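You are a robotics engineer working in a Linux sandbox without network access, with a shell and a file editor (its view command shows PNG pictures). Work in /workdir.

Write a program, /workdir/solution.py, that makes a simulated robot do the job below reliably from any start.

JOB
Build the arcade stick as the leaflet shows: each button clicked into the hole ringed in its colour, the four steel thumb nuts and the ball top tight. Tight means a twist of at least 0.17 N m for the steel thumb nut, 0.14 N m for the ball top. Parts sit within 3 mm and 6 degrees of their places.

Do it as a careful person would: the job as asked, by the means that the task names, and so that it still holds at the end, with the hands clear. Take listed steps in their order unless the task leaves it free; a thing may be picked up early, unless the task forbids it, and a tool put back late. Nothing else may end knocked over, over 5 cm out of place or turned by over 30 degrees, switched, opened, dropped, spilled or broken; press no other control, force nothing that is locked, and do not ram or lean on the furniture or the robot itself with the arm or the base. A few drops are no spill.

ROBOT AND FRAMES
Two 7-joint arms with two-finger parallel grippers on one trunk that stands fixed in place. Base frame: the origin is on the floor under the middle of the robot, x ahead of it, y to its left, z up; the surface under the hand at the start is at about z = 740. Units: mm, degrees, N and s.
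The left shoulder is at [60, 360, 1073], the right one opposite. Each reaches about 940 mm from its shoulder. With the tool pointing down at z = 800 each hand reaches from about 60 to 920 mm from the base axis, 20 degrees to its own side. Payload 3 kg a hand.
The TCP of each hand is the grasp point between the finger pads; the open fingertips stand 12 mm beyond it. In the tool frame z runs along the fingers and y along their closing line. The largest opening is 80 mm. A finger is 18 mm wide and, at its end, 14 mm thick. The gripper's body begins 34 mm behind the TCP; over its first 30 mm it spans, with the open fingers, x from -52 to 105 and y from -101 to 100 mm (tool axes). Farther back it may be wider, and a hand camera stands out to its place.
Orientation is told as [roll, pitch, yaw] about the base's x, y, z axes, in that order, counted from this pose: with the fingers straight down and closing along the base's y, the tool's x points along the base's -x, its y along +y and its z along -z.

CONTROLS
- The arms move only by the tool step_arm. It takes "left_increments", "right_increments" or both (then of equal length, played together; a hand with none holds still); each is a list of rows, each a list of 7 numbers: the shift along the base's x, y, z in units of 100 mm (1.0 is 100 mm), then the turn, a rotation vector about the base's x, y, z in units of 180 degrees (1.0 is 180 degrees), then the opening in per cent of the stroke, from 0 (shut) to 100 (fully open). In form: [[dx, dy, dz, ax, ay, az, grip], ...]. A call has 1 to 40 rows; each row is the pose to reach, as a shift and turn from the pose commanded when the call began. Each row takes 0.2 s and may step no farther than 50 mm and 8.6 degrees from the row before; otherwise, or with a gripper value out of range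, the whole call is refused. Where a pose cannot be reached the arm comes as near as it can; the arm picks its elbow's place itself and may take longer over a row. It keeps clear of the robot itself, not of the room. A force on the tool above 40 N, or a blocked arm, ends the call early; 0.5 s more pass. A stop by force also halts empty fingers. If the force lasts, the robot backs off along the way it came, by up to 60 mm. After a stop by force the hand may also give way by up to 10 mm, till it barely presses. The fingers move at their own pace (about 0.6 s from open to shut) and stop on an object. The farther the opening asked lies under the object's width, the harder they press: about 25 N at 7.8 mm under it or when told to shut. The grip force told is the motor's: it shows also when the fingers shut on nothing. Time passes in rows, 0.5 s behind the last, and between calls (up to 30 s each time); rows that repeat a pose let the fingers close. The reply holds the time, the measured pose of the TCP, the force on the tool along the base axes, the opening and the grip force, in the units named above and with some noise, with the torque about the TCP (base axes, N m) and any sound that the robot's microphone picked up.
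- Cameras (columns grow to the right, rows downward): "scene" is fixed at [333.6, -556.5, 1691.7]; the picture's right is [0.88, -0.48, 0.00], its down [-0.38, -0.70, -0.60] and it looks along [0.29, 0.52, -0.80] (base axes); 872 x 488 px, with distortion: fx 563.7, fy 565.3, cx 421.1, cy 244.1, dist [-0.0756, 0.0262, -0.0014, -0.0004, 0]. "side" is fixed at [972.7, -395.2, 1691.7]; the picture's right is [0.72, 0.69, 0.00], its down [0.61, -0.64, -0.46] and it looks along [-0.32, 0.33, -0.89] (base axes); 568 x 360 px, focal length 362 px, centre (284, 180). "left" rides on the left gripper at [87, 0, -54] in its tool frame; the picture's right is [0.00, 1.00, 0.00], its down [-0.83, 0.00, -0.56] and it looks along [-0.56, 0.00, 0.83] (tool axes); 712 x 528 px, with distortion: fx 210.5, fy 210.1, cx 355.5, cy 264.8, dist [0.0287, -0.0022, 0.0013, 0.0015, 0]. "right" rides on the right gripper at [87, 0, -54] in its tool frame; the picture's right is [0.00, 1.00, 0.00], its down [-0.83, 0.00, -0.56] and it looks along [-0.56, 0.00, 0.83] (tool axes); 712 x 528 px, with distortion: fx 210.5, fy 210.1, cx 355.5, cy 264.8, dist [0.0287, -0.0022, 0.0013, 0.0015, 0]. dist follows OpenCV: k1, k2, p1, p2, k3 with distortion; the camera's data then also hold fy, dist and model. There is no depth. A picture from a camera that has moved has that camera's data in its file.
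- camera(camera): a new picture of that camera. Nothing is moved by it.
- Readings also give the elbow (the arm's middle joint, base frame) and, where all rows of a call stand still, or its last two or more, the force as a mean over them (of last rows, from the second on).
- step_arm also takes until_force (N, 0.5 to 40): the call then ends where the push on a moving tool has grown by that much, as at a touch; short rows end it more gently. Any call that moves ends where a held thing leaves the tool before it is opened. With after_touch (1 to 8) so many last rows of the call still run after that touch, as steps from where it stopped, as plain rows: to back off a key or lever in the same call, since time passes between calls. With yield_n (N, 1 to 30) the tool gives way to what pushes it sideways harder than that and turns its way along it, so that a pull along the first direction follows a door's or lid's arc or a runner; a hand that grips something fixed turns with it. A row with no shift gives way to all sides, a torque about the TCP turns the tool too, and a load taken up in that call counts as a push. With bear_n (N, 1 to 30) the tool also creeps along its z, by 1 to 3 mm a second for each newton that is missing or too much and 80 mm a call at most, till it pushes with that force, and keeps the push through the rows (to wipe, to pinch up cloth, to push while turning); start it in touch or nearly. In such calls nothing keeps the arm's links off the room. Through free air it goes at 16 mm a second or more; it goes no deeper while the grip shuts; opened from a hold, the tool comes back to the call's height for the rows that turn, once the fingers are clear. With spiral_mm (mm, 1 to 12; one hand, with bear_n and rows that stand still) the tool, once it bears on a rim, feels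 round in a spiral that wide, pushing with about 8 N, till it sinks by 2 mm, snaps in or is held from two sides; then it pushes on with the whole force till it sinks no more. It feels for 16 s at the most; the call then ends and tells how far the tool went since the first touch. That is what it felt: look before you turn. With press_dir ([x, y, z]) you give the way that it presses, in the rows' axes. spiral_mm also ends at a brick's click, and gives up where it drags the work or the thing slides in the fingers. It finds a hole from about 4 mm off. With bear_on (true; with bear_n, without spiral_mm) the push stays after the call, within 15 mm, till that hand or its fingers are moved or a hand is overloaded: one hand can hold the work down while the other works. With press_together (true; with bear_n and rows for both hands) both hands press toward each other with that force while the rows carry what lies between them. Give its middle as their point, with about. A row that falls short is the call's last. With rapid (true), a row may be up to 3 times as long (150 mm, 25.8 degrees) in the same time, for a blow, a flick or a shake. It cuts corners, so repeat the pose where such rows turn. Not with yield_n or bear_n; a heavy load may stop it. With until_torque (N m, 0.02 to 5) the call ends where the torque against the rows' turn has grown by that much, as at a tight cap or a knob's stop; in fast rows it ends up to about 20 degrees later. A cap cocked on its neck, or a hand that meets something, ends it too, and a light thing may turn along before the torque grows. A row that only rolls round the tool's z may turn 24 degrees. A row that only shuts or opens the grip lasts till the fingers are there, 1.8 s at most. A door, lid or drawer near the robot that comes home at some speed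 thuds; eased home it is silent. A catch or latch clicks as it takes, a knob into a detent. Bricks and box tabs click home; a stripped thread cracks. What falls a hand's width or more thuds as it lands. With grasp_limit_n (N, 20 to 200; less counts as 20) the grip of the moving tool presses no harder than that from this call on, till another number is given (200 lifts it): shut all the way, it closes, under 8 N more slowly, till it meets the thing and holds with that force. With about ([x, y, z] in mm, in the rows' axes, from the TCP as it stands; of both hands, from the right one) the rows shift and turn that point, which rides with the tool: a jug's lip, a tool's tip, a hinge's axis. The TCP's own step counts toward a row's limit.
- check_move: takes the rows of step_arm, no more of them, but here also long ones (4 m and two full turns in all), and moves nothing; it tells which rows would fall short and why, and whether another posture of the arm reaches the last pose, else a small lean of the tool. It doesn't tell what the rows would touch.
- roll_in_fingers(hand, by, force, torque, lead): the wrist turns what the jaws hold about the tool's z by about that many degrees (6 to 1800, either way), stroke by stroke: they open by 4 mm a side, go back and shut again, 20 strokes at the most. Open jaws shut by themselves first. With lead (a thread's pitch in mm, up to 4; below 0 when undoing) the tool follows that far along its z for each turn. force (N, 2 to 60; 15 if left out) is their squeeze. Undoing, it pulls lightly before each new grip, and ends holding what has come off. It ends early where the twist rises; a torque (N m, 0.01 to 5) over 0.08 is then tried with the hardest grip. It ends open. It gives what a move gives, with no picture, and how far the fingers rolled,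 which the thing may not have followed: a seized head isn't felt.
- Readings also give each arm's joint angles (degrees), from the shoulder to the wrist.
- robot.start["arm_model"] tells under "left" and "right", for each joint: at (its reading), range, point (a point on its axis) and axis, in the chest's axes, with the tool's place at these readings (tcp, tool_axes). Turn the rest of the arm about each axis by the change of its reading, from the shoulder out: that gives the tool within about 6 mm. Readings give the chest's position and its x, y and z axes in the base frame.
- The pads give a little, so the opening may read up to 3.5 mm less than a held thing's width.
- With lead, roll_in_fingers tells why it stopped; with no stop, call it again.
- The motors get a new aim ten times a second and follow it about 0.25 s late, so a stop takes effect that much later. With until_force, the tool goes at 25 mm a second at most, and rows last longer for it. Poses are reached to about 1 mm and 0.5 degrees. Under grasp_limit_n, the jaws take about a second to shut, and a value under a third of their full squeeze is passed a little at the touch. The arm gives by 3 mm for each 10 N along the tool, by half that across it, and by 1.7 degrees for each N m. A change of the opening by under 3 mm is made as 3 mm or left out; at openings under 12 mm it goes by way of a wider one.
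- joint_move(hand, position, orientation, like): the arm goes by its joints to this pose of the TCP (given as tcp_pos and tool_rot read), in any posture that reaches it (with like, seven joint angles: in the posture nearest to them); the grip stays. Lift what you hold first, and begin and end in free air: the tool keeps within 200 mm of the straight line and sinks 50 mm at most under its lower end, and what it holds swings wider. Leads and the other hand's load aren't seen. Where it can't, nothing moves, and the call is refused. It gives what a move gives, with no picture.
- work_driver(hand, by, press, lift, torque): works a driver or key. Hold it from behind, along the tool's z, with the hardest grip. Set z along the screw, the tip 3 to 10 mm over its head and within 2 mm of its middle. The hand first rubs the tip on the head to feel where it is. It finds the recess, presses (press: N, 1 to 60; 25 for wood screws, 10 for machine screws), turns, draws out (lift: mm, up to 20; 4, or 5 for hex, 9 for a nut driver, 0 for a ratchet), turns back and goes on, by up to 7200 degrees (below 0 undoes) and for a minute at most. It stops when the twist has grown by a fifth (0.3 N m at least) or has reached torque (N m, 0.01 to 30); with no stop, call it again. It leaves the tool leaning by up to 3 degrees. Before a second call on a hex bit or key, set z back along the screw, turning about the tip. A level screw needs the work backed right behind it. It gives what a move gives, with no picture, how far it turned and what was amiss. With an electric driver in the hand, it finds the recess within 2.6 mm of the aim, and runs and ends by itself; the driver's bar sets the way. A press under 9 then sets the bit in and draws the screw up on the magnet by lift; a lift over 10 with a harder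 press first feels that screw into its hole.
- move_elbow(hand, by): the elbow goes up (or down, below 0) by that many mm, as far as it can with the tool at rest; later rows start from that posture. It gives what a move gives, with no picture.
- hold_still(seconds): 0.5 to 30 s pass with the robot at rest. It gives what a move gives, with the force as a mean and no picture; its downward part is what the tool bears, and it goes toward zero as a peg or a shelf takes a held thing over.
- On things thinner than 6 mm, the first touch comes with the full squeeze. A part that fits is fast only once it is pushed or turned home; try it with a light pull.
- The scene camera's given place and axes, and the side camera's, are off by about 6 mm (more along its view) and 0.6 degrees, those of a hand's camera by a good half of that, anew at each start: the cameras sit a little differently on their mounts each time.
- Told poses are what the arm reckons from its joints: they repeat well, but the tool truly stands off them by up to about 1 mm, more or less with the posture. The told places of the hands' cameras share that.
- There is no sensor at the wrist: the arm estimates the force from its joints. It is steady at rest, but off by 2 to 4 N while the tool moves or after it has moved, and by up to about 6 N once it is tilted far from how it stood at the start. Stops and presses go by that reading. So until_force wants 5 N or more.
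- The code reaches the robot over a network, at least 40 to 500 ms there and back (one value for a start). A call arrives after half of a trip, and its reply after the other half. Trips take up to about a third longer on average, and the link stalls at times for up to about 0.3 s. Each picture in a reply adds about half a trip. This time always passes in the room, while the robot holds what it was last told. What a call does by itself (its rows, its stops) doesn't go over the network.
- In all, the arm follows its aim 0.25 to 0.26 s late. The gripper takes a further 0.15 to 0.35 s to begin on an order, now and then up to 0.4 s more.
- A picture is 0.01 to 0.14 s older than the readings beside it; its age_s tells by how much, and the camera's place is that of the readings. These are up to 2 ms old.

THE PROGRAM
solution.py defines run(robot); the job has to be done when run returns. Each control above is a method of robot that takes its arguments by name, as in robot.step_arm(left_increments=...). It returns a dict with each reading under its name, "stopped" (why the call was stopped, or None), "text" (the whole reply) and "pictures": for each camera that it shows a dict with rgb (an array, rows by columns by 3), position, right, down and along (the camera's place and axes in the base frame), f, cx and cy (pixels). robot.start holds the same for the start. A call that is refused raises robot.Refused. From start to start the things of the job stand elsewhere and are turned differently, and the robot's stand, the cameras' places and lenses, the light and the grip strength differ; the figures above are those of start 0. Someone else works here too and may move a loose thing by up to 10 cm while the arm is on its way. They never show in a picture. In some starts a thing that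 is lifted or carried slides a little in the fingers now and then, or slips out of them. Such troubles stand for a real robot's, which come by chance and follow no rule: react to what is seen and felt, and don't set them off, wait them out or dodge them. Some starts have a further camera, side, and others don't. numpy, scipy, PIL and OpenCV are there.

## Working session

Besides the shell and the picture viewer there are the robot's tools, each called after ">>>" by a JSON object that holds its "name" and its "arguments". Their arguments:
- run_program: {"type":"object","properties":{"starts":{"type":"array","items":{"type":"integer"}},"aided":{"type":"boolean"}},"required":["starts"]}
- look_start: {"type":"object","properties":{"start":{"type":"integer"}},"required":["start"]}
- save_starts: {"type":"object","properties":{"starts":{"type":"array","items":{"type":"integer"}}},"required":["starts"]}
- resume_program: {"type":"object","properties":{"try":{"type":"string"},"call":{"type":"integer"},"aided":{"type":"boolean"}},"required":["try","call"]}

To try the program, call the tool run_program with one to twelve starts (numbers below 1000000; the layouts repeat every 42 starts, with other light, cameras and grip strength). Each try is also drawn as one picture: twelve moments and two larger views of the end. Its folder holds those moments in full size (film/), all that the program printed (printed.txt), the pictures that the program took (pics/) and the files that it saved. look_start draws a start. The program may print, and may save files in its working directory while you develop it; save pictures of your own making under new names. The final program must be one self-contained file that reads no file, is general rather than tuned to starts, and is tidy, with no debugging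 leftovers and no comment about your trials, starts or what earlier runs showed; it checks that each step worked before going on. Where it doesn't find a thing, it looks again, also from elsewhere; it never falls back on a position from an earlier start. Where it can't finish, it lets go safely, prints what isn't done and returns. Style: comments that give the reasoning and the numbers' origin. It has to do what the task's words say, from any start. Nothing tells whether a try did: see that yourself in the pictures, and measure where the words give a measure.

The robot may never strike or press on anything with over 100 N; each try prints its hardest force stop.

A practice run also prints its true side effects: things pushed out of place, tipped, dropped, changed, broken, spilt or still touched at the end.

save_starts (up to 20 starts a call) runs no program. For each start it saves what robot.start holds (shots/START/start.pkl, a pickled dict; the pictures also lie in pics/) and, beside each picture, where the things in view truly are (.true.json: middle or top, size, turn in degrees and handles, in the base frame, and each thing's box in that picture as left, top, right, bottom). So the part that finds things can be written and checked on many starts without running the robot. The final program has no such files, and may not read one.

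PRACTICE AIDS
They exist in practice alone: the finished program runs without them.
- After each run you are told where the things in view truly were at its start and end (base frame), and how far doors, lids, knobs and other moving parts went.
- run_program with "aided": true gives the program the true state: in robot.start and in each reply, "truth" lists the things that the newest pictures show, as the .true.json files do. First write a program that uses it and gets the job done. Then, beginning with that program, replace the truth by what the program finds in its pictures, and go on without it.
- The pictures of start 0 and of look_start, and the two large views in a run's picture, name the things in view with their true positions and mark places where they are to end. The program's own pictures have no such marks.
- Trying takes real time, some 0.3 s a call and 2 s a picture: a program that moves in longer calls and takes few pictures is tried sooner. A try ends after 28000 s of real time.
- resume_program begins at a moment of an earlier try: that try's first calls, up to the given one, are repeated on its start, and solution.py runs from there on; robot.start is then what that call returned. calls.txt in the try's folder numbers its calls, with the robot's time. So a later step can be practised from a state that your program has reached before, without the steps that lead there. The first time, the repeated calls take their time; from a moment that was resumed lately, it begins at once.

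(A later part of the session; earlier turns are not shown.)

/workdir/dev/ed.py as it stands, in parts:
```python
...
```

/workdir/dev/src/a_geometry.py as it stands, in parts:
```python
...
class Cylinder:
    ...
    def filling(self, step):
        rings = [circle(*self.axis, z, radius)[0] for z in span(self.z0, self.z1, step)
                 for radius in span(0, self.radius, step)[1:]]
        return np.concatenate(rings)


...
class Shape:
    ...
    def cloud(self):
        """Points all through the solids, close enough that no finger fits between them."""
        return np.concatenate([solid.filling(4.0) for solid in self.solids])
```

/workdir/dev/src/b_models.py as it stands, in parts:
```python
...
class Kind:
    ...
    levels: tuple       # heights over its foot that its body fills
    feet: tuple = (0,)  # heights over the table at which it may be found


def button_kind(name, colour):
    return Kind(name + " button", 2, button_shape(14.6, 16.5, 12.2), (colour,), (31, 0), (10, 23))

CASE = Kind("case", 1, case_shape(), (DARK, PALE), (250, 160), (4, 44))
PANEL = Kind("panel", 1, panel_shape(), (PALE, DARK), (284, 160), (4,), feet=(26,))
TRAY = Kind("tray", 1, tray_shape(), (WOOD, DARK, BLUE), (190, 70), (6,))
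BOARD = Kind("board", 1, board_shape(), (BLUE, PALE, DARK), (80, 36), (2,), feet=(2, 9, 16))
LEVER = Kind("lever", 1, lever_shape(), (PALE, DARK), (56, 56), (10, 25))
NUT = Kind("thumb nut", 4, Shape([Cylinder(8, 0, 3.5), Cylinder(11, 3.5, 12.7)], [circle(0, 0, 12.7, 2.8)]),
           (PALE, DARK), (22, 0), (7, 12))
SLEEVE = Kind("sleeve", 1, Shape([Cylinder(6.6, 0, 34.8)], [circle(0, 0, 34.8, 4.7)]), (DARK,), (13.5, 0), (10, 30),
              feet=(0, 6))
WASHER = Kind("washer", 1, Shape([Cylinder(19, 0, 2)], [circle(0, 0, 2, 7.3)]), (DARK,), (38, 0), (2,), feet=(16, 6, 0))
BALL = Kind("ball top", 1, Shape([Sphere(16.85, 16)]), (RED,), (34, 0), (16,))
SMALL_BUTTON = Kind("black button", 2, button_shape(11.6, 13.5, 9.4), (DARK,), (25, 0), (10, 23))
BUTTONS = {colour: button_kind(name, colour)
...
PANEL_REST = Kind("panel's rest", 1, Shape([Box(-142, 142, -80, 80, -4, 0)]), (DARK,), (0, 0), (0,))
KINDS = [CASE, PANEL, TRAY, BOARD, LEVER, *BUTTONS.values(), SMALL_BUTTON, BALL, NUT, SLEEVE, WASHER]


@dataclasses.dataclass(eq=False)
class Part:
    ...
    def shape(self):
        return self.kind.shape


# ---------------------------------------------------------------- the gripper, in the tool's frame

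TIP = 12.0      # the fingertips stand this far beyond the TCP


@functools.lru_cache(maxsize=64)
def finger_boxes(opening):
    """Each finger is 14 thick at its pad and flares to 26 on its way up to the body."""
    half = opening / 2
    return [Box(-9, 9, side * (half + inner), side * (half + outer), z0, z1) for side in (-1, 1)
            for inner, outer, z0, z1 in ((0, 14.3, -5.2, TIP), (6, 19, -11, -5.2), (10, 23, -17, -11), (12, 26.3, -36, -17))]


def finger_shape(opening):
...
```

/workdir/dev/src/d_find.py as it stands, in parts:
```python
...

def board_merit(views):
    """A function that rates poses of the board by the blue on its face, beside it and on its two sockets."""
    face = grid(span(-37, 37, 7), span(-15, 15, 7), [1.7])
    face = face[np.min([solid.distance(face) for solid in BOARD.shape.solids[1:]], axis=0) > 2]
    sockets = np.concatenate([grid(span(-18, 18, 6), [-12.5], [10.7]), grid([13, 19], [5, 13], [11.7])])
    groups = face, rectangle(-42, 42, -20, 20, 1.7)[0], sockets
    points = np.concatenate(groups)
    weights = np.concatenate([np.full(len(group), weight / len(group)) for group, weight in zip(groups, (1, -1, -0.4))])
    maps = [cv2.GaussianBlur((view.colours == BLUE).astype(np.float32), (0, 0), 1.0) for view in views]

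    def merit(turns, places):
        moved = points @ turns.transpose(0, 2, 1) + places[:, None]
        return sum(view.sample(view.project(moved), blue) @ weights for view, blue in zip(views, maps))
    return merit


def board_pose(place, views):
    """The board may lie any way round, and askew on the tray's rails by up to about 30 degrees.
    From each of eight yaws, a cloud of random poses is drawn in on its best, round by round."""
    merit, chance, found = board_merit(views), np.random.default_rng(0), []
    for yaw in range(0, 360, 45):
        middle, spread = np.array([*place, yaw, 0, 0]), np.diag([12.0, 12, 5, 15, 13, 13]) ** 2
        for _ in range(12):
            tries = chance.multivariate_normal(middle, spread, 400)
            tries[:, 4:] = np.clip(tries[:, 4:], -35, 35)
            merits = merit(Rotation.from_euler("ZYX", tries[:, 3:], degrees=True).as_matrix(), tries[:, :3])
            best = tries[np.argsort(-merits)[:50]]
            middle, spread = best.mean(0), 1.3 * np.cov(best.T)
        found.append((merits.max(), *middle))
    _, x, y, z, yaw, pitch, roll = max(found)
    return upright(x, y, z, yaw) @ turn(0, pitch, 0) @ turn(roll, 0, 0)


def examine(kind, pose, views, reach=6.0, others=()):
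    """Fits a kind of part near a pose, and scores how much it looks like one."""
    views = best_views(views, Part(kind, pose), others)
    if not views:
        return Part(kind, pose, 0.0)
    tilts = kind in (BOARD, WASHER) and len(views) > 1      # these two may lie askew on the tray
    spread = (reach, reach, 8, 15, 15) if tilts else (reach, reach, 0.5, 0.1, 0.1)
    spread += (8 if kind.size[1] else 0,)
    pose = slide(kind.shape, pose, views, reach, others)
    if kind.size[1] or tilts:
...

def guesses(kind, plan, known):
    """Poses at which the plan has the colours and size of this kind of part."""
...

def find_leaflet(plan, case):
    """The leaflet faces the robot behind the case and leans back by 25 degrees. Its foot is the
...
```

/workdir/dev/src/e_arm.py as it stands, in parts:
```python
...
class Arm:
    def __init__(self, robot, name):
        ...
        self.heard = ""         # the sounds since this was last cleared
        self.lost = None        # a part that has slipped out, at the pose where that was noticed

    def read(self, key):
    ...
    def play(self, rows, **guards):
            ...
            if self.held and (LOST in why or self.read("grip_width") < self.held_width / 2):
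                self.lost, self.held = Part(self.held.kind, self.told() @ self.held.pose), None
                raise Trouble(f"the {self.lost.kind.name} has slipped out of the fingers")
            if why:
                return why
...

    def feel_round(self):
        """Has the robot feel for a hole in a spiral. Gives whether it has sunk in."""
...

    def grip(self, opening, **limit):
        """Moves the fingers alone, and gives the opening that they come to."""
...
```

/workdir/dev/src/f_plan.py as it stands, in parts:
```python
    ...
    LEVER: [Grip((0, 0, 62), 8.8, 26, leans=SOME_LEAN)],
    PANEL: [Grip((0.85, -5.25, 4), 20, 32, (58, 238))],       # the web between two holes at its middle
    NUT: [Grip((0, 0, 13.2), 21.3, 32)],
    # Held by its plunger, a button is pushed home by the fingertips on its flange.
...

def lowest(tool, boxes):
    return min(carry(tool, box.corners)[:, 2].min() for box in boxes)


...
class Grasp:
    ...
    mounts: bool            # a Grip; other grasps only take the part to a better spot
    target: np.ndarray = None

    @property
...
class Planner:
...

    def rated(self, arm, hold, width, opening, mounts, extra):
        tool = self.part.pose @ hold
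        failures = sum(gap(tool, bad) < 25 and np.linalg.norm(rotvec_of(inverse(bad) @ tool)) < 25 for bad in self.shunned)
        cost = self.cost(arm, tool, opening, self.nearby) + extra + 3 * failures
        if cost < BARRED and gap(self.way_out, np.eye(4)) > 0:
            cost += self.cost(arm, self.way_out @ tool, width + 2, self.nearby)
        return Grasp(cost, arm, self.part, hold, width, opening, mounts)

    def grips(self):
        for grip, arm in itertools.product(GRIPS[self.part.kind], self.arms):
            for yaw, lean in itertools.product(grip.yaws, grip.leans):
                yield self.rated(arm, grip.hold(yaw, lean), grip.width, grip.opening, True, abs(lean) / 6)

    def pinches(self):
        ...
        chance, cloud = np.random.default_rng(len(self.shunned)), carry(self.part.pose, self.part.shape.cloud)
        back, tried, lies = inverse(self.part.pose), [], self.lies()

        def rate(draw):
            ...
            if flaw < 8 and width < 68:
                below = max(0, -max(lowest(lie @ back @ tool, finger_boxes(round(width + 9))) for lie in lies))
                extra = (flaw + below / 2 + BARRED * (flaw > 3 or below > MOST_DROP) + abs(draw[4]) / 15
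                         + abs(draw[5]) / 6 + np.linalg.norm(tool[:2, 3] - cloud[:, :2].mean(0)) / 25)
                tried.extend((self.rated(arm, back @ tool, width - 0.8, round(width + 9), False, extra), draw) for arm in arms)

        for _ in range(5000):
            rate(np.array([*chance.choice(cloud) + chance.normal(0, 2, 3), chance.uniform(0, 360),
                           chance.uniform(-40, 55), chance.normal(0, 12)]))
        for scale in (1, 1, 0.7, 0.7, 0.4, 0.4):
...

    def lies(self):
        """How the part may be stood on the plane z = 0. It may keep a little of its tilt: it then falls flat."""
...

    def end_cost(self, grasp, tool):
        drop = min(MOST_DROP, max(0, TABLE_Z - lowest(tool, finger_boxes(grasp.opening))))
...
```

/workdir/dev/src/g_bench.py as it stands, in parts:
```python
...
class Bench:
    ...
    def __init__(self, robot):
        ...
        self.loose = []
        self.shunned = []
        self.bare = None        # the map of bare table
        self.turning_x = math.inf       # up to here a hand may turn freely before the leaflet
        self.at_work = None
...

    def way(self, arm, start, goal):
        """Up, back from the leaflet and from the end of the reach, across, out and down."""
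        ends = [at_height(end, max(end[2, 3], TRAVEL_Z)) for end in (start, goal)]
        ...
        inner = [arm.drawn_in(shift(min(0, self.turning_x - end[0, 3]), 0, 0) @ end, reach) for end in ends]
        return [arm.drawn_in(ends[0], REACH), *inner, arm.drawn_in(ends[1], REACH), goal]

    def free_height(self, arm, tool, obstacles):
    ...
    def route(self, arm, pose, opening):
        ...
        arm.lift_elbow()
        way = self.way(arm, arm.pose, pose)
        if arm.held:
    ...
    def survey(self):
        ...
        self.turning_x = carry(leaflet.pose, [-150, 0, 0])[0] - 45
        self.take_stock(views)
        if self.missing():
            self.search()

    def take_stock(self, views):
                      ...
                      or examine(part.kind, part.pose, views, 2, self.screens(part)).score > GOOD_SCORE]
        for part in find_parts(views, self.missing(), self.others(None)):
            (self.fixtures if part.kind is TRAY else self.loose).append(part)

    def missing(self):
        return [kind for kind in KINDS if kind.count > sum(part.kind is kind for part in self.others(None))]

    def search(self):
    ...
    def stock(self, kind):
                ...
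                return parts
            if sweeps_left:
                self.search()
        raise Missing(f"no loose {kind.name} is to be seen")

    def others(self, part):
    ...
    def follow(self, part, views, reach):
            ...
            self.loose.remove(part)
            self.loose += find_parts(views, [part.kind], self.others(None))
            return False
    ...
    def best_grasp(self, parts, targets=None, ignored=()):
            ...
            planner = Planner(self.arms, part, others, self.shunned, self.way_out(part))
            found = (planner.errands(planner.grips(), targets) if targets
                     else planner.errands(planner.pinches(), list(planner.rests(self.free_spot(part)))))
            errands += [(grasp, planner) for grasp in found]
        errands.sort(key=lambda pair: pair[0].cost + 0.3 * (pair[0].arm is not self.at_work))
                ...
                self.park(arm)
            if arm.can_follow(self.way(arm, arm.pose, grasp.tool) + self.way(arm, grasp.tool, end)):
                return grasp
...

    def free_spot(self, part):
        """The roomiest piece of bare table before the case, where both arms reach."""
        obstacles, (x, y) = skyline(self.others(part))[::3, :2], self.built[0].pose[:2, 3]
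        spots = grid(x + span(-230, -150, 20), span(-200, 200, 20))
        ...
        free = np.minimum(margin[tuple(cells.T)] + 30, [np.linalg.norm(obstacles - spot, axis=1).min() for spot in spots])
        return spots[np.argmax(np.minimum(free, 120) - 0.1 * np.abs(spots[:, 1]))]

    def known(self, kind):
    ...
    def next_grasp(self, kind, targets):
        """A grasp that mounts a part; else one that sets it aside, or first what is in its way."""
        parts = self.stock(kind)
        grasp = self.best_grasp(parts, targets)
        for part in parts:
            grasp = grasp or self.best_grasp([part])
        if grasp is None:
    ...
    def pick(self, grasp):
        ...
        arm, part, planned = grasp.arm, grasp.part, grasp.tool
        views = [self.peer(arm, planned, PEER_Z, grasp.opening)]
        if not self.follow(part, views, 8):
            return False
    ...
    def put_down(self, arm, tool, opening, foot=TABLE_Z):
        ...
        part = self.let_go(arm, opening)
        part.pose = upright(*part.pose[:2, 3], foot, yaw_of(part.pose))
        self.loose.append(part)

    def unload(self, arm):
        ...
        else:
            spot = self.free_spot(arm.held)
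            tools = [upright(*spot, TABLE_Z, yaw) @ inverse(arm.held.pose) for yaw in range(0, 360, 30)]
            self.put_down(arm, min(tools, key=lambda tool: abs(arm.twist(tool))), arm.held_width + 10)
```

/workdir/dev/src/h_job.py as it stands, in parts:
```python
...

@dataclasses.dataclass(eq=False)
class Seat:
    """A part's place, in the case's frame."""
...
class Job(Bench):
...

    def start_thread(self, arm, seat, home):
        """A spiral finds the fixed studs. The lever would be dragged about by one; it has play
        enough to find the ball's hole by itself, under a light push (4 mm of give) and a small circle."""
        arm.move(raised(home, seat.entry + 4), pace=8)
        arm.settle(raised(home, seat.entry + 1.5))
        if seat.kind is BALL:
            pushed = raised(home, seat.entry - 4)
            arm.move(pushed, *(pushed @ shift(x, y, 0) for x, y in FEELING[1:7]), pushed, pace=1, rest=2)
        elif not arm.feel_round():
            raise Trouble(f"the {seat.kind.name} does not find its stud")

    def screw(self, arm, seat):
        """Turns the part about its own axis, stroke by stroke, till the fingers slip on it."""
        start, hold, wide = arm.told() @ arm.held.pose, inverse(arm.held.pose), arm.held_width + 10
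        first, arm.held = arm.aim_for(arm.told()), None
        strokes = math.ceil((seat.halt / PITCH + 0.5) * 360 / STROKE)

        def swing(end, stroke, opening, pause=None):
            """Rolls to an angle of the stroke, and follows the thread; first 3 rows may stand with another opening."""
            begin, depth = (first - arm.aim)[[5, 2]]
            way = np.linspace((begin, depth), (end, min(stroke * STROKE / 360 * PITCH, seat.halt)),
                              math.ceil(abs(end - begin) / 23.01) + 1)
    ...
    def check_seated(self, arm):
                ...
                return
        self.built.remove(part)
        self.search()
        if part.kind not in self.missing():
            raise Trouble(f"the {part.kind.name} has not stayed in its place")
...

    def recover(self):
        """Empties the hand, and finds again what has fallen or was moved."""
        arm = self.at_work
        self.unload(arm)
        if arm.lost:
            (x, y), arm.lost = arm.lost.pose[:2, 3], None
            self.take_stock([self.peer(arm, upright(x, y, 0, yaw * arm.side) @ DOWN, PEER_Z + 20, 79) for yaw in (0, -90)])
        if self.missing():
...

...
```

```bash
cd /workdir/dev; python3 - <<'E'
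import pickle
s=pickle.load(open('/workdir/shots/0/start.pkl','rb'))
m=s['arm_model']['right']
for j in m['joints'] if isinstance(m,dict) and 'joints' in m else m: print(j)
print({k:v for k,v in m.items() if k!='joints'})
E
grep -h "can_follow NO" /workdir/runs/0[34]*/trace.txt | cut -c1-170 | shuf -n 8 --random-source=/bin/ls;  grep -c "can_follow NO" /workdir/runs/049*/trace.txt
```

```text
at
range
point
axis
slides
tcp
tool_axes
{'at': [9.49, -17.1, 7.92, 142.48, 2.87, 54.52, 15.36], 'range': [[-164.0, 164.0], [-99.0, 99.0], [-164.0, 164.0], [6.0, 174.0], [-164.0, 164.0], [-33.0, 179.0], [-209.0, 119.0]], 'point': [[60.0, -360.0, 0.0], [60.0, -360.0, 0.0], [-31.7, -375.3, 302.0], [43.5, -351.2, 326.1], [389.9, -251.5, 170.2], [389.9, -251.5, 170.2], [474.7, -228.1, 63.1]], 'axis': [[0.0, 0.0, 1.0], [-0.1649, 0.9863, 0.0], [-0.29, -0.0485, 0.9558], [-0.2932, 0.9552, -0.0405], [0.7849, 0.2163, -0.5807], [-0.2655, 0.9641, 0.0003], [-0.0004, 0.0002, -1.0]], 'slides': [False, False, False, False, False, False, False], 'tcp': [474.7, -228.1, -36.9], 'tool_axes': [[-1.0, -0.0007, 0.0004], [-0.0007, 1.0, 0.0002], [-0.0004, 0.0002, -1.0]]}
70 130s can_follow NO right hand would fall short: row 17, 18, 19, 20, 21 (row 17: the arm would meet the other arm; short by 55.0 mm and 12.0
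419 640s can_follow NO left hand would fall short: row 35, 36, 37, 38 (row 35: joint 7 at its end (1 is at the shoulder); short by 5.0 mm and 1
167 130s can_follow NO right hand would fall short: row 17, 18, 19, 20, 21 (row 17: the arm would meet the other arm; short by 58.0 mm and 14.0
126 130s can_follow NO right hand would fall short: row 30, 31, 32, 33, 34, 35, 36, 37, 38, 39 (row 30: the arm would meet the other arm; short
341 646s can_follow NO left hand would fall short: row 14, 15, 16, 17, 18, 19, 20, 21, 22, 23, 24, 25, 26 (row 14: joint 7 at its end (1 is at 
87 130s can_follow NO right hand would fall short: row 18, 19, 20, 21, 22, 23 (row 18: the arm would meet the other arm; short by 43.0 mm and 
414 640s can_follow NO left hand would fall short: row 14, 15, 16, 17, 18, 19, 20, 21, 22, 23, 24, 25, 26, 27, 28, 29 (row 14: the arm would me
70 112s can_follow NO right hand would fall short: row 12, 13, 14, 15, 16, 17, 18, 19, 20 (row 12: joint 7 at its end (1 is at the shoulder); 
/workdir/runs/049_start43/trace.txt:0
/workdir/runs/049_start44/trace.txt:0
/workdir/runs/049_start45/trace.txt:2
/workdir/runs/049_start46/trace.txt:0
/workdir/runs/049_start47/trace.txt:1
/workdir/runs/049_start48/trace.txt:0
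/workdir/runs/049_start50/trace.txt:2
/workdir/runs/049_start51/trace.txt:0
```

```bash
cd /workdir/dev; cp -r src /tmp/src_052; python3 - <<'E'
from ed import ed
ed('f','''    BOARD: [Grip((0, 0, 12.6), 34.9, 46, (0, 180))],
''','''    # The board is too thin for a sure hold, so it is taken by its long connector: at the ends, or at the sides.
    BOARD: [Grip((0, -14.5, 14.7), 43.2, 54, (90, 270), SOME_LEAN, floor=2.7),
            Grip((-5, -12.5, 14.7), 6.3, 18, (0, 180), SOME_LEAN, floor=2.7)],
''','''    leans: tuple = (0,)     # about the closing line, for reach or room
''','''    leans: tuple = (0,)     # about the closing line, for reach or room
''')
ed('f',', SOME_LEAN, floor=2.7),\n            Grip((-5, -12.5, 14.7), 6.3, 18, (0, 180), SOME_LEAN, floor=2.7)]',', SOME_LEAN), Grip((-5, -12.5, 14.7), 6.3, 18, (0, 180), SOME_LEAN)]')
E
cat > t23.py <<'E'
from t13 import *
for run in list(JOBS)+list(range(42)):
    J=real(run) if isinstance(run,str) else layout(run); p=next((p for p in J.loose if p.kind is BOARD),None)
    if p is None: continue
    c=J.built[0].pose; g=J.best_grasp([p],[c@shift(45,-5,14)])
    print(run,f't{tilt_of(p.pose):.0f} y{yaw_of(p.pose):.0f}',f'{g.cost:.1f}/w{g.width:.0f}/t{tilt_of(g.tool@DOWN):.0f}r{np.degrees(np.arcsin(g.tool[2,1])):.0f}' if g else 'NONE',end=' | ')
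E
python3 t23.py; echo; echo; SIGN=-1 python3 t23.py | tr '|' '\n' | grep NONE | tr '\n' '|'
```

```text
028_start0 t20 y72 NONE | 028_start5 t2 y-91 3.7/w43/t3r-0 | 025_start4 t21 y-158 3.1/w43/t21r6 | 025_start7 t2 y-88 3.3/w6/t2r1 | 025_start9 t20 y51 NONE | 025_start10 t20 y93 2.2/w43/t20r2 | 025_start12 t2 y-97 1.6/w43/t2r-1 | 025_start13 t7 y-71 3.1/w6/t7r-1 | 025_start41 t2 y-91 5.8/w43/t5r-2 | 0 t21 y74 NONE | 1 t20 y-10 NONE | 2 t0 y-94 1.2/w43/t0r0 | 3 t23 y179 NONE | 4 t22 y-159 NONE | 5 t0 y-92 3.4/w43/t5r0 | 6 t0 y-90 2.6/w6/t0r0 | 7 t2 y-88 3.3/w6/t5r-2 | 8 t0 y-88 1.4/w43/t0r0 | 9 t20 y52 NONE | 10 t21 y93 NONE | 11 t0 y-90 1.9/w43/t0r0 | 12 t0 y-97 1.2/w43/t0r0 | 13 t4 y-70 1.6/w6/t4r-4 | 14 t0 y-85 1.8/w43/t0r0 | 15 t21 y-85 4.8/w43/t6r0 | 16 t19 y-167 6.2/w43/t9r0 | 17 t0 y-89 1.3/w43/t0r0 | 18 t7 y145 NONE | 19 t0 y-130 1.3/w6/t0r0 | 20 t11 y174 NONE | 21 t0 y-95 2.1/w43/t0r0 | 22 t0 y-88 1.4/w43/t0r0 | 23 t0 y-92 1.4/w43/t0r0 | 24 t25 y3 6.4/w43/t10r0 | 25 t0 y-89 1.9/w6/t0r0 | 26 t0 y-86 3.0/w43/t0r0 | 27 t0 y-68 2.1/w43/t0r0 | 28 t0 y-2 4.2/w43/t5r0 | 29 t6 y-159 5.8/w43/t6r-0 | 30 t21 y64 NONE | 31 t26 y-177 NONE | 32 t19 y18 NONE | 33 t4 y-71 5.1/w43/t14r0 | 34 t0 y-81 3.4/w43/t0r0 | 35 t0 y-89 1.5/w43/t0r0 | 36 t0 y50 7.9/w43/t15r0 | 37 t0 y157 3.5/w6/t5r0 | 38 t0 y-84 1.4/w43/t0r0 | 39 t0 y151 NONE | 40 t17 y7 NONE | 41 t0 y-91 2.9/w43/t0r0 | 

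028_start0 t20 y72 NONE | 025_start9 t20 y51 NONE | 18 t7 y145 NONE | 31 t26 y-177 NONE | 39 t0 y151 NONE |
```

```bash
cd /workdir/dev; cat > t24.py <<'E'
from t13 import *
for run in ('028_start0','025_start9',18,39):
    J=real(run) if isinstance(run,str) else layout(run); p=next((p for p in J.loose if p.kind is BOARD),None)
    c=J.built[0].pose; T=c@shift(45,-5,14); P=Planner(J.arms,p,J.others(p),[],J.way_out(p))
    print(run,pp(p.pose),'up in board frame',p.pose[2,:3],'case',c[:2,3],'way_out',J.way_out(p)[:2,3])
    G=sorted(P.grips(),key=lambda g:g.cost)
    for g in G[:5]:
        e=T@g.hold
        print(f'   {g.cost:.1f} {g.arm.name} w{g.width:.0f} t{tilt_of(g.tool@DOWN):.0f} over {g.arm.overreach(g.tool):.0f} room {room(g.tool,g.opening,P.obstacles):.1f}',[f'{q.kind.name[:5]} {room(g.tool,g.opening,skyline([q])):.0f}' for q in J.others(p) if room(g.tool,g.opening,skyline([q]))<3],f'end {P.end_cost(g,e):.1f} t{tilt_of(e@DOWN):.0f} over {g.arm.overreach(e):.0f} room {room(e,g.opening,P.obstacles):.1f}')
E
python3 t24.py
```

```text
028_start0 (816.0,65.9,754.0) yaw 71.8 tilt 20.0 up in board frame [-0.1   0.33  0.94] case [644.89  49.94] way_out [0. 0.]
   inf right w43 t40 over 208 room -81.7 ['case -1', 'leafl -82', 'tray -1', 'panel -1', 'ball  -1', 'red b -1', 'thumb -1', 'blue  -1', 'thumb -1', 'thumb -1', 'thumb -1', 'yello -1', 'sleev -1', 'blue  -1', 'yello -1', 'white -1', 'lever -1', 'red b -1', 'black -1', 'white -1', 'washe -1', 'black -1'] end 1.5 t20 over -66 room 7.0
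   inf right w43 t35 over 194 room -75.6 ['leafl -76'] end 1.0 t15 over -72 room 10.6
   inf right w43 t30 over 179 room -61.2 ['leafl -61'] end 0.9 t10 over -76 room 12.0
   inf right w43 t25 over 165 room -45.7 ['leafl -46'] end 0.8 t5 over -80 room 13.1
   inf right w43 t20 over 151 room -36.2 ['leafl -36'] end 0.8 t0 over -82 room 13.7
025_start9 (752.5,95.7,753.5) yaw 50.6 tilt 20.1 up in board frame [-0.2   0.28  0.94] case [594.76  99.77] way_out [0. 0.]
   116.6 left w43 t12 over -35 room -5.6 ['leafl -6'] end 108.3 t20 over -49 room -1.3
   119.2 left w43 t12 over -3 room -5.6 ['leafl -6'] end 1.1 t20 over -91 room 8.9
   121.9 left w43 t12 over -19 room -11.3 ['leafl -11'] end 1.8 t15 over -50 room 5.9
   124.4 left w43 t12 over -4 room -11.3 ['leafl -11'] end 1.0 t15 over -90 room 10.7
   127.7 left w43 t13 over -1 room -17.3 ['leafl -17'] end 0.9 t10 over -51 room 12.0
18 (800.6,-44.6,744.0) yaw 145.0 tilt 7.0 up in board frame [0.   0.12 0.99] case [645. 100.] way_out [-0. -0.]
   112.1 right w43 t13 over -11 room -0.4 ['case -0', 'leafl -0', 'tray -0', 'washe 1'] end 109.1 t20 over -32 room -1.3
   115.2 right w43 t8 over 2 room -2.3 ['case 2', 'leafl -2', 'tray -0', 'washe 1'] end 2.0 t15 over -48 room 5.9
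   117.4 left w6 t21 over -0 room -3.8 ['tray -2', 'washe -4'] end 1.1 t20 over -114 room 8.9
   125.1 left w6 t21 over -0 room -13.0 ['case -13', 'tray -2', 'washe -4'] end inf t20 over 14 room 3.9
   125.8 right w43 t8 over 8 room -2.3 ['case 2', 'leafl -2', 'tray -0', 'washe 1'] end 1.2 t15 over -48 room 10.7
39 (850.0,-30.0,755.0) yaw 151.0 tilt 0.0 up in board frame [0. 0. 1.] case [695. -50.] way_out [0. 0.]
   inf right w43 t20 over 132 room -10.7 ['leafl -11'] end 1.5 t20 over -78 room 7.0
   inf right w43 t15 over 116 room -8.8 ['leafl -9'] end 1.0 t15 over -83 room 10.6
   inf right w43 t10 over 101 room -6.8 ['leafl -7'] end 0.8 t10 over -87 room 12.0
   inf right w43 t5 over 86 room -4.9 ['leafl -5'] end 0.8 t5 over -90 room 13.1
   inf right w43 t0 over 72 room -3.0 ['leafl -3'] end 0.7 t0 over -92 room 13.7
```

```bash
cd /workdir/dev; python3 - <<'E'
from ed import ed
ed('a','''        rings = [circle(*self.axis, z, radius)[0] for z in span(self.z0, self.z1, step)
                 for radius in span(0, self.radius, step)[1:]]
''','''        rings = [circle(*self.axis, z, radius)[0] for z in span(self.z0, self.z1, step)
                 for radius in span(0, np.interp(z, (self.z0, self.z1), (self.foot, self.radius)), step)[1:]]
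''','''        return np.concatenate([solid.filling(4.0) for solid in self.solids])
''','''        return np.concatenate([solid.filling(4.0) for solid in self.solids])

    @functools.cached_property
    def steady(self):
        """The tilt from which it surely falls back on its foot: 3/4 of that at which it tips over."""
        foot = self.cloud[self.cloud[:, 2] < self.cloud[:, 2].min() + 0.1]
        return max(1.0, 0.75 * math.degrees(math.atan2(foot[:, :2].max(0).min(), self.cloud[:, 2].mean())))

    def laid(self, turned):
        """The pose in which it is turned so, with its middle over the origin and its lowest point at z = 0."""
        cloud = carry(turned, self.cloud)
        return shift(*-cloud[:, :2].mean(0), -cloud[:, 2].min()) @ turned
''')
ed('b','''    feet: tuple = (0,)  # heights over the table at which it may be found
''','''    feet: tuple = (0,)  # heights over the table at which it may be found
    tilts: tuple = (0,)     # in which it may come to rest after a fall
''','''(colour,), (31, 0), (10, 23))''','''(colour,), (31, 0), (10, 23), tilts=(0, 81, 180))''',
'(284, 160), (4,), feet=(26,))','(284, 160), (4,), feet=(26, 0))',
'(56, 56), (10, 25))','(56, 56), (10, 25), tilts=(0, 90))',
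'(22, 0), (7, 12))','(22, 0), (7, 12), tilts=(0, 90, 180))',
'              feet=(0, 6))','              feet=(0, 6), tilts=(0, 90))',
'(DARK,), (25, 0), (10, 23))','(DARK,), (25, 0), (10, 23), tilts=(0, 81, 180))',
'''NUT, SLEEVE, WASHER]
''','''NUT, SLEEVE, WASHER]
FLOORS = {CASE: 6.0, PANEL: PANEL_TOP, TRAY: 6.0}       # level faces on which other things may lie
''','''        return self.kind.shape
''','''        return self.kind.shape

    @property
    def middle(self):
        return carry(self.pose, self.shape.cloud.mean(0))

    def covers(self, point):
        """Whether a point lies over or under it."""
        (x, y, _), (length, width) = np.abs(carry(inverse(self.pose), point)), self.kind.size
        return (x < length / 2 and y < width / 2) if width else math.hypot(x, y) < length / 2 + 3


def floor_under(parts, x, y):
    return max((part.pose[2, 3] + FLOORS[part.kind] for part in parts
                if part.kind in FLOORS and part.covers((x, y, TABLE_Z))), default=TABLE_Z)
''')
s=open('src/d_find.py').read()
a=s.index('def board_merit'); b=s.index('def examine')
s=s[:a]+'''def board_merit(views):
    """A function that rates poses of the board by the blue on it and beside it. Seen from the
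    front its two sockets are not blue; its back is blue all over."""
    face, rim = grid(span(-37, 37, 7), span(-15, 15, 7), [1.7]), rectangle(-42, 42, -20, 20, 1.7)[0]
    sockets = np.concatenate([grid(span(-18, 18, 6), [-12.5], [10.7]), grid([13, 19], [5, 13], [11.7])])
    bare = np.min([solid.distance(face) for solid in BOARD.shape.solids[1:]], axis=0) > 2
    points, beside = np.concatenate([face, rim, sockets]), np.full(len(rim), -1 / len(rim))
    front = np.concatenate([bare / bare.sum(), beside, np.full(len(sockets), -0.4 / len(sockets))])
    back = np.concatenate([np.full(len(face), 1 / len(face)), beside, np.zeros(len(sockets))])
    maps = [cv2.GaussianBlur((view.colours == BLUE).astype(np.float32), (0, 0), 1.0) for view in views]

    def merit(turns, places):
        moved, total = points @ turns.transpose(0, 2, 1) + places[:, None], 0
        for view, blue in zip(views, maps):
            facing = np.sum((view.eye - places) * turns[:, :, 2], axis=1, keepdims=True) > 0
            total += np.sum(view.sample(view.project(moved), blue) * np.where(facing, front, back), axis=1)
        return total
    return merit


def board_pose(place, views, fallen):
    """On the tray's rails the board lies any way round and askew by up to 35 degrees; after a fall
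    it may lie anyhow. From each first guess, a cloud of random poses is drawn in on its best."""
    merit, chance, found = board_merit(views), np.random.default_rng(0), []
    rolls, askew, loose = (range(0, 360, 60), 180, 2) if fallen else ([0], 35, 1)
    for yaw, roll in itertools.product(range(0, 360, 45), rolls):
        middle, spread = np.array([*place, yaw, 0, roll]), np.diag([12.0, 12, 5 * loose, 15, 13 * loose, 13 * loose]) ** 2
        for _ in range(12):
            tries = chance.multivariate_normal(middle, spread, 400)
            tries[:, 4:] = np.clip(tries[:, 4:], [-askew, roll - askew], [askew, roll + askew])
            merits = merit(Rotation.from_euler("ZYX", tries[:, 3:], degrees=True).as_matrix(), tries[:, :3])
            best = tries[np.argsort(-merits)[:50]]
            middle, spread = best.mean(0), 1.3 * np.cov(best.T)
        found.append((merits.max(), *middle))
    _, x, y, z, yaw, pitch, roll = max(found)
    return upright(x, y, z, yaw) @ turn(0, pitch, 0) @ turn(roll, 0, 0)


'''+s[b:]
a=s.index('def guesses'); b=s.index('def find_leaflet')
s=s[:a]+'''def last_y(known):
    """Beyond the panel's place, to the case's left, stands other people's work with boards of its own."""
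    return next((part.pose[1, 3] + 430 for part in known if part.kind is CASE), math.inf)


def board_guesses(plan, known, fallen):
    heights = (*BOARD.feet, 25, 35, 45) if fallen else BOARD.feet
    blue = np.max([plan.share((BLUE,), [height]) for height in heights], axis=0)
    for x, y, _ in spots(blue, np.ones_like(blue), 70, 0, 3 + fallen, last_y(known)):   # two may be the blue buttons
        place = x, y, TABLE_Z + (22 if fallen else 12)
        views = best_views(plan.views, Part(BOARD, upright(*place)), [] if fallen else known)
        if views:
            yield board_pose(place, views, fallen)


def guesses(kind, plan, known):
    """Poses at which the plan has the colours and size of this kind of part, standing as it was laid out."""
    if kind is BOARD:
        yield from board_guesses(plan, known, False)
        return
    if kind is WASHER:      # on its peg it may hang at a slant, and half under the board
        for tray, yaw in itertools.product([part for part in known if part.kind is TRAY], range(0, 360, 90)):
            yield tray.pose @ upright(*WASHER_PEG, yaw) @ shift(0, 0, -4) @ turn(15, 0, 0)
    for foot in kind.feet:
        levels = [foot + level for level in kind.levels]
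        nearby = cv2.blur(plan.share(kind.colours[:1], levels[-1:]), (int(kind.size[0] / 8),) * 2)
        share = np.minimum(plan.share(kind.colours, levels), 3 * nearby)
        ground = np.max([plan.share((TABLE, WOOD)[:1 if kind is TRAY else 2], [level]) for level in levels], axis=0)
        for x, y, yaw in spots(share, ground, *kind.size, kind.count + (2 if kind.size[1] else 4), last_y(known)):
            pose = upright(x, y, TABLE_Z + foot, yaw)
            yield pose
            if kind in (CASE, PANEL, TRAY):
                yield pose @ turn(0, 0, 180)


def likely_tiles(kind, plan, known):
    """The tiles of 20 mm that show a kind's colour just over their floor, with that floor's height."""
    near_table = cv2.blur(plan.share((TABLE, WOOD), [0]), (40, 40)) > 0.3
    shows = functools.cache(lambda height: cv2.dilate(cv2.blur(plan.share(kind.colours, [height]), (4, 4)), np.ones((10, 10))))
    for i, j in grid(np.arange(0, len(MAP_X), 10), np.arange(0, len(MAP_Y), 10)):
        x, y, floor = MAP_X[i], MAP_Y[j], floor_under(known, MAP_X[i], MAP_Y[j])
        height = 2 * round((floor - TABLE_Z + min(kind.levels[0], 10)) / 2)
        if (near_table[i, j] or floor > TABLE_Z) and y < last_y(known) and shows(height)[i, j] > 0.7:
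            yield x, y, floor


def fallen_guesses(kind, plan, known):
    """Poses of a part that has fallen. On the panel a pale one hardly stands out by its colour,
    so each way that it can lie is slid over all likely tiles; those with the most edges count."""
    if kind is BOARD:
        return list(board_guesses(plan, known, True))
    lies = [kind.shape.laid(turn(0, 0, yaw) @ turn(tilt, 0, 0)) for tilt in kind.tilts
            for yaw in (range(0, 360, 24) if kind.size[1] or tilt % 180 else [0])]
    shifts, tries = grid(span(-10, 10, 1.7), span(-10, 10, 1.7), [0.0]), []
    for place in likely_tiles(kind, plan, known):
        screens = [part for part in known if part.kind in (CASE, PANEL)]
        views = best_views(plan.views, Part(kind, shift(*place)), screens)
        for pose in [shift(*place) @ lie for lie in lies] if views else []:
            strengths = np.hstack([edge_strengths(kind.shape, pose, view, shifts, across=1.0) for view in views])
            merit = strengths.sum(1) / (strengths.shape[1] + 30)
            part = Part(kind, shift(*shifts[merit.argmax()]) @ pose, merit.max())
            if not any(coincide(part, other) for other in known):
                tries.append(part)
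    return [part.pose for part in sorted(tries, key=lambda part: -part.score)[:30]]


def overlaps(part, other):
    """Whether two findings claim the same place. As laid out only the tray carries things, and the
    board may cover the washer."""
    if TRAY in (part.kind, other.kind) or {part.kind, other.kind} == {BOARD, WASHER}:
        return False
    return part.covers(other.pose[:3, 3]) or other.covers(part.pose[:3, 3])


def coincide(part, other):
    """Fallen parts may lie on any others, but no two can have their middles within 15 mm."""
    return other.kind not in FLOORS and np.linalg.norm(part.middle - other.middle) < 15


GOOD_SCORE = 0.4


def find_parts(views, kinds, known=(), fallen=False):
    """The best findings of these kinds, no more than the kit has, clear of the known parts."""
    plan, parts, clash = Plan(views), list(known), coincide if fallen else overlaps
    for group in ([CASE], [PANEL], [TRAY, BOARD], KINDS[4:]):       # first those that hide others
        screens, findings = [part for part in parts if part.kind in (CASE, PANEL, BOARD)], []
        for kind in [kind for kind in group if kind in kinds]:
            poses = [pose for pose in guesses(kind, plan, parts) if not any(overlaps(Part(kind, pose), other) for other in parts)]
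            poses += fallen_guesses(kind, plan, parts) if fallen and kind not in FLOORS else []
            findings += [examine(kind, pose, views, 4 + kind.size[0] / 25, screens) for pose in poses]
        for part in sorted(findings, key=lambda part: -part.score):
            room = sum(other.kind is part.kind for other in parts) < part.kind.count
            if room and part.score > GOOD_SCORE and not any(clash(part, other) for other in parts):
                parts.append(part)
    return parts[len(known):]


'''+s[b:]
open('src/d_find.py','w').write(s)
ed('d','''    tilts = kind in (BOARD, WASHER) and len(views) > 1      # these two may lie askew on the tray
    spread = (reach, reach, 8, 15, 15) if tilts else (reach, reach, 0.5, 0.1, 0.1)
    spread += (8 if kind.size[1] else 0,)
''','''    toppled = tilt_of(pose) > 10
    tilts = (toppled or kind in (BOARD, WASHER)) and len(views) > 1     # these two may lie askew on the tray
    spread = (reach, reach, 8, 15, 15) if tilts else (reach, reach, 0.5, 0.1, 0.1)
    spread += (8 if kind.size[1] or toppled else 0,)
''')

# ---- planner
s=open('src/f_plan.py').read()
a=s.index('    def lies(self)'); b=s.index('    def end_cost')
s=s[:a]+'''    def errands(self, grasps, places):
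        """The best of these grasps, each with the two targets that suit its arm best."""
        for grasp in sorted(grasps, key=lambda grasp: grasp.cost)[:80]:
            # A part that is set aside has to end otherwise than it lay, or nothing is gained.
            targets = [target for target in (place @ grasp.lie for place in places)
                       if grasp.cost < BARRED and (grasp.mounts or not alike(target, self.part.pose))]
            for more, k in sorted((self.end_cost(grasp, target @ grasp.hold), k) for k, target in enumerate(targets))[:2]:
                if more < BARRED:
                    yield dataclasses.replace(grasp, cost=grasp.cost + more, target=targets[k])

'''+s[b:]
open('src/f_plan.py','w').write(s)
ed('f','''    PANEL: [Grip((0.85, -5.25, 4), 20, 32, (58, 238))],       # the web between two holes at its middle
''','''    # The web between two holes at the panel's middle: off its rest, or off the table.
    PANEL: [Grip((0.85, -5.25, z), 20, 32, (58, 238)) for z in (4, 12.6)],
''','''def lowest(tool, boxes):
    return min(carry(tool, box.corners)[:, 2].min() for box in boxes)
''','''def corners(tool, boxes):
    return carry(tool, np.concatenate([box.corners for box in boxes]))


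def lowest(tool, boxes):
    return corners(tool, boxes)[:, 2].min()


def alike(pose, other):
    return gap(pose, other) < 25 and np.linalg.norm(rotvec_of(inverse(other) @ pose)) < 25
''','''@dataclasses.dataclass
class Grasp:''','''# Which way is up in the tool's frame, for the leans and rolls with which a part may be put down.
UPS = np.array([turn(roll, 0, 0)[:3, :3] @ turn(0, lean, 0)[:3, :3] @ -UP
                for lean in range(-60, 61, 5) for roll in range(-20, 21, 5)])


def best_lie(shape, hold, opening):
    """How a part that is held so is best laid on the plane z = 0, and at what cost. It should
    stand, or fall on its foot when let go; where the hand can't turn that far, it comes nearer to that."""
    ups = np.vstack([UP, UPS @ hold[:3, :3].T])
    floor = (shape.cloud @ ups.T).min(0)
    body, tips = ((corners(hold, boxes) @ ups.T).min(0) - floor for boxes in (HAND, finger_boxes(opening)))
    tilts, slants = (np.degrees(np.arccos(np.clip(ups @ axis, -1, 1))) for axis in (UP, -hold[:3, 2]))
    costs = (np.where(tilts < shape.steady, 5 * tilts / shape.steady, 10 + tilts / 10) + slants / 20
             + np.maximum(-tips, 0) / 2 + BARRED * ((tips < -MOST_DROP) | (body < 6)))
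    best = costs.argmin()
    return shape.laid(turn(*unit(np.cross(ups[best], UP)) * tilts[best])), costs[best]


@dataclasses.dataclass
class Grasp:''','''    target: np.ndarray = None
''','''    lie: np.ndarray         # how the part is put down, in the frame of its place
    target: np.ndarray = None
''','''    def rated(self, arm, hold, width, opening, mounts, extra):
        tool = self.part.pose @ hold
        failures = sum(gap(tool, bad) < 25 and np.linalg.norm(rotvec_of(inverse(bad) @ tool)) < 25 for bad in self.shunned)
        cost = self.cost(arm, tool, opening, self.nearby) + extra + 3 * failures
''','''    def rated(self, arm, hold, width, opening, extra, lie=None):
        tool = self.part.pose @ hold
        cost = self.cost(arm, tool, opening, self.nearby) + extra + 3 * sum(alike(tool, bad) for bad in self.shunned)
''','''        return Grasp(cost, arm, self.part, hold, width, opening, mounts)
''','''        return Grasp(cost, arm, self.part, hold, width, opening, lie is None, np.eye(4) if lie is None else lie)
''','''        for grip, arm in itertools.product(GRIPS[self.part.kind], self.arms):
''','''        for (rank, grip), arm in itertools.product(enumerate(GRIPS[self.part.kind]), self.arms):
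''','grip.opening, True, abs(lean) / 6)','grip.opening, rank + abs(lean) / 6)',
'''        back, tried, lies = inverse(self.part.pose), [], self.lies()
''','''        back, tried = inverse(self.part.pose), []
''','''                below = max(0, -max(lowest(lie @ back @ tool, finger_boxes(round(width + 9))) for lie in lies))
                extra = (flaw + below / 2 + BARRED * (flaw > 3 or below > MOST_DROP) + abs(draw[4]) / 15
                         + abs(draw[5]) / 6 + np.linalg.norm(tool[:2, 3] - cloud[:, :2].mean(0)) / 25)
                tried.extend((self.rated(arm, back @ tool, width - 0.8, round(width + 9), False, extra), draw) for arm in arms)
''','''                lie, extra = best_lie(self.part.shape, back @ tool, round(width + 9))
                extra += (flaw + BARRED * (flaw > 3) + abs(draw[4]) / 20 + abs(draw[5]) / 6
                          + np.linalg.norm(tool[:2, 3] - cloud[:, :2].mean(0)) / 25)
                tried.extend((self.rated(arm, back @ tool, width - 0.8, round(width + 9), extra, lie), draw) for arm in arms)
''','chance.uniform(-40, 55)','chance.uniform(-50, 55)')

# ---- bench
ed('e','''        self.lost = None        # a part that has slipped out, at the pose where that was noticed
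''','','''                self.lost, self.held = Part(self.held.kind, self.told() @ self.held.pose), None
                raise Trouble(f"the {self.lost.kind.name} has slipped out of the fingers")
''','''                name, self.held = self.held.kind.name, None
                raise Trouble(f"the {name} has slipped out of the fingers")
''')
s=open('src/e_arm.py').read(); a=s.index('    def feel_round'); b=s.index('    def grip(')
open('src/e_arm.py','w').write(s[:a]+s[b:])
ed('g','''        self.shunned = []
''','''        self.shunned = []
        self.upset = False      # whether anything may have fallen
''','''    def way(self, arm, start, goal):
''','''    def detour(self, arm, start, goal):
        """Stops before the case that keep a load from being over it, where it could fall in, for longer than need be."""
        case, (first, last) = self.built[0].pose, (arm.aim_for(end) for end in (start, goal))
        ends = carry(inverse(case), [first[:3], last[:3]])
        lane = [np.array([x, -110, ends[0, 2]]) for x in (-170, np.clip(ends[1, 0], -170, 170), 170)]

        def cost(stops):
            points = np.concatenate([np.linspace(*leg, 30) for leg in itertools.pairwise([ends[0], *stops, ends[1]])])
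            return np.linalg.norm(np.diff(points, axis=0), axis=1) @ (1 + 4 * np.all(np.abs(points[1:, :2]) < (150, 88), axis=1))

        stops = min((stops for count in range(3) for stops in itertools.permutations(lane, count)), key=cost)
        gone = np.cumsum(np.linalg.norm(np.diff([ends[0], *stops, ends[1]], axis=0), axis=1))
        return [tool_pose([*carry(case, stop), *(first + (last - first) * far / gone[-1])[3:]]) for stop, far in zip(stops, gone)]

    def way(self, arm, start, goal, laden=False):
''','''        return [arm.drawn_in(ends[0], REACH), *inner, arm.drawn_in(ends[1], REACH), goal]
''','''        inner[1:1] = [arm.drawn_in(stop, reach) for stop in self.detour(arm, *inner)] if laden else []
        return [arm.drawn_in(ends[0], REACH), *inner, arm.drawn_in(ends[1], REACH), goal]
''','way = self.way(arm, arm.pose, pose)','way = self.way(arm, arm.pose, pose, arm.held is not None)',
'self.way(arm, grasp.tool, end))','self.way(arm, grasp.tool, end, True))',
'''        self.take_stock(views)
        if self.missing():
''','''        self.take_stock(views)
        if self.missing():
''','''        for part in find_parts(views, self.missing(), self.others(None)):
''','''        for part in find_parts(views, self.missing() + [TRAY] * (not self.known(TRAY)), self.others(None), self.upset):
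''','''        return [kind for kind in KINDS if kind.count > sum(part.kind is kind for part in self.others(None))]
''','''        return [kind for kind in KINDS if kind is not TRAY and kind.count > sum(part.kind is kind for part in self.others(None))]

    def seek(self, arm, x, y):
        """Looks from three sides at a place where something may have fallen, and farther if it isn't there."""
        self.upset = True
        self.take_stock([self.look_from(arm, min(x, self.turning_x), y, 140, yaw * arm.side) for yaw in (60, -45, -150)])
        if self.missing():
            self.search()
''','''            if sweeps_left:
                self.search()
''','''            if sweeps_left:
                self.search()
                self.upset = True
''','''self.loose += find_parts(views, [part.kind], self.others(None))''','''self.loose += find_parts(views, [part.kind], self.others(None))''',
'''            found = (planner.errands(planner.grips(), targets) if targets
                     else planner.errands(planner.pinches(), list(planner.rests(self.free_spot(part)))))
''','''            found = (planner.errands(planner.grips(), targets) if targets
                     else planner.errands(planner.pinches(), self.free_places(part)))
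''','''    def free_spot(self, part):
        """The roomiest piece of bare table before the case, where both arms reach."""
''','''    def free_places(self, part):
        """The roomiest piece of bare table before the case, where both arms reach, at twelve yaws."""
''','''        return spots[np.argmax(np.minimum(free, 120) - 0.1 * np.abs(spots[:, 1]))]
''','''        spot = spots[np.argmax(np.minimum(free, 120) - 0.1 * np.abs(spots[:, 1]))]
        return [upright(*spot, TABLE_Z, yaw) for yaw in range(0, 360, 30)]
''','''        parts = self.stock(kind)
        grasp =''','''        parts = self.stock(kind)
        # One that has toppled or lies on the case comes first: it might roll off, or be in the way.
        parts = [part for part in parts if tilt_of(part.pose) > 10 or self.built[0].covers(part.middle)] or parts
        grasp =''','''        views = [self.peer(arm, planned, PEER_Z, grasp.opening)]
''','''        steep = tilt_of(planned @ DOWN) > 25      # leaning so far, the camera would look past the part
        views = [self.peer(arm, upright(*planned[:3, 3], yaw_of(planned @ DOWN)) @ DOWN if steep else planned, PEER_Z, grasp.opening)]
''','''        part.pose = upright(*part.pose[:2, 3], foot, yaw_of(part.pose))
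        self.loose.append(part)
''','''        if tilt_of(part.pose) < 15:
            self.loose.append(Part(part.kind, upright(*part.pose[:2, 3], foot, yaw_of(part.pose))))
        else:
            self.seek(arm, *part.middle[:2])
''','''            spot = self.free_spot(arm.held)
            tools = [upright(*spot, TABLE_Z, yaw) @ inverse(arm.held.pose) for yaw in range(0, 360, 30)]
            self.put_down(arm, min(tools, key=lambda tool: abs(arm.twist(tool))), arm.held_width + 10)
''','''            hold, opening = inverse(arm.held.pose), round(arm.held_width + 10)
            lie, _ = best_lie(arm.held.shape, hold, opening)
            tools = [place @ lie @ hold for place in self.free_places(arm.held)]
            self.put_down(arm, min(tools, key=lambda tool: abs(arm.twist(tool))), opening)
''')
s=open('src/h_job.py').read(); a=s.index('    def start_thread'); b=s.index('    def screw(')
s=s[:a]+'''    def start_thread(self, arm, seat, home):
        """Sets the held part on its thread under a light push, which is 4 mm of the arm's give.

        A nut is first set on the stud's tip off its middle; it is on when it has sunk from there
        (by 2 mm). The lever has play enough to find the ball's hole by itself, in a small circle.
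        """
        pushed = raised(home, seat.entry - 4)
        first = pushed @ shift(0, 3.5 * (seat.kind is NUT), 0)
        arm.move(raised(first, 8), pace=8)
        arm.settle(raised(first, 5.5))
        arm.move(first, pace=1, rest=2)
        if seat.kind is BALL:
            return arm.move(*(pushed @ shift(x, y, 0) for x, y in FEELING[1:7]), pushed, pace=1, rest=2)
        on_tip = arm.told()[2, 3]
        for x, y in FEELING:
            arm.move(pushed @ shift(x, y, 0), pace=1, rest=2)
            if arm.told()[2, 3] < on_tip - 1:
                return None
        raise Trouble(f"the {seat.kind.name} does not find its stud")

'''+s[b:]
a=s.index('    def recover'); b=s.index('    def insist')
s=s[:a]+'''    def recover(self):
        """Empties the hand, and finds again what has fallen or was moved."""
        arm, place = self.at_work, self.at_work.told()[:2, 3]
        self.unload(arm)
        self.seek(arm, *place)

'''+s[b:]
s=s.replace('''        self.built.remove(part)
        self.search()
''','''        self.built.remove(part)
        self.seek(arm, *part.pose[:2, 3])
''')
open('src/h_job.py','w').write(s)
E
python3 --version; python3 build.py; grep -n "free_spot\|\.lost\|feel_round" src/* traces.py
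```

```text
Python 3.13.15
1999 lines
```

```bash
cd /workdir/dev; cat > t25.py <<'E'
from t16 import *
def views_in(run,lo,hi):
    V=[]
    for i,h,f,tint in all_views(run):
        if h not in tint: tint[h]=f().table_tint
        if lo<=i<=hi:
            v=f(); p,r=mount_from_trace(run,h); M=inverse(v.tool)@v.camera; M=turn(*r)@M; M[:3,3]=p; v.mount_at(M); v.call=i; V.append(v)
    return V
def shots(V,parts,known,k=3):
    return [label(draw(v,visible_outline(p.shape,p.pose,v,known)[0],k=k,pad=12,r=0.6),f'{v.call} {p.score:.2f}') for p in parts for v in best_views(V,p,known)]
if __name__=='__main__':
  ims=[]
  for run,lo,hi,kind,c in (('049_start43',58,86,BOARD,(595,100.4)),('049_start46',83,110,BOARD,(595,100)),('049_start51',58,86,BOARD,(595,100.3)),('049_start45',627,634,BUTTONS[BLUE],(590,47))):
    V=views_in(run,lo,hi); known=[Part(CASE,upright(*c,740,-90))]
    if kind is not BOARD: known.append(Part(PANEL,upright(*c,786,-90)))
    t0=time.time(); P=find_parts(V,[kind],known,True); print(run,len(V),f'{time.time()-t0:.1f}s',[(p.middle,pp(p.pose),round(p.score,2)) for p in P])
    ims+=shots(V,P,known)
  save(tile(ims))
E
python3 t25.py
```

```text
049_start43 11 14.6s [(array([539.69, 169.37, 787.47]), '(539.1,167.6,784.2) yaw 160.4 tilt 36.2', 0.5)]
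049_start46 11 15.5s [(array([574.27,  22.21, 756.96]), '(577.8,22.2,755.5) yaw -125.0 tilt 32.7', 0.88)]
049_start51 11 17.7s [(array([702.23,  58.9 , 753.18]), '(702.3,57.0,756.4) yaw 83.3 tilt 153.2', 0.97)]
049_start45 2 5.1s []
```

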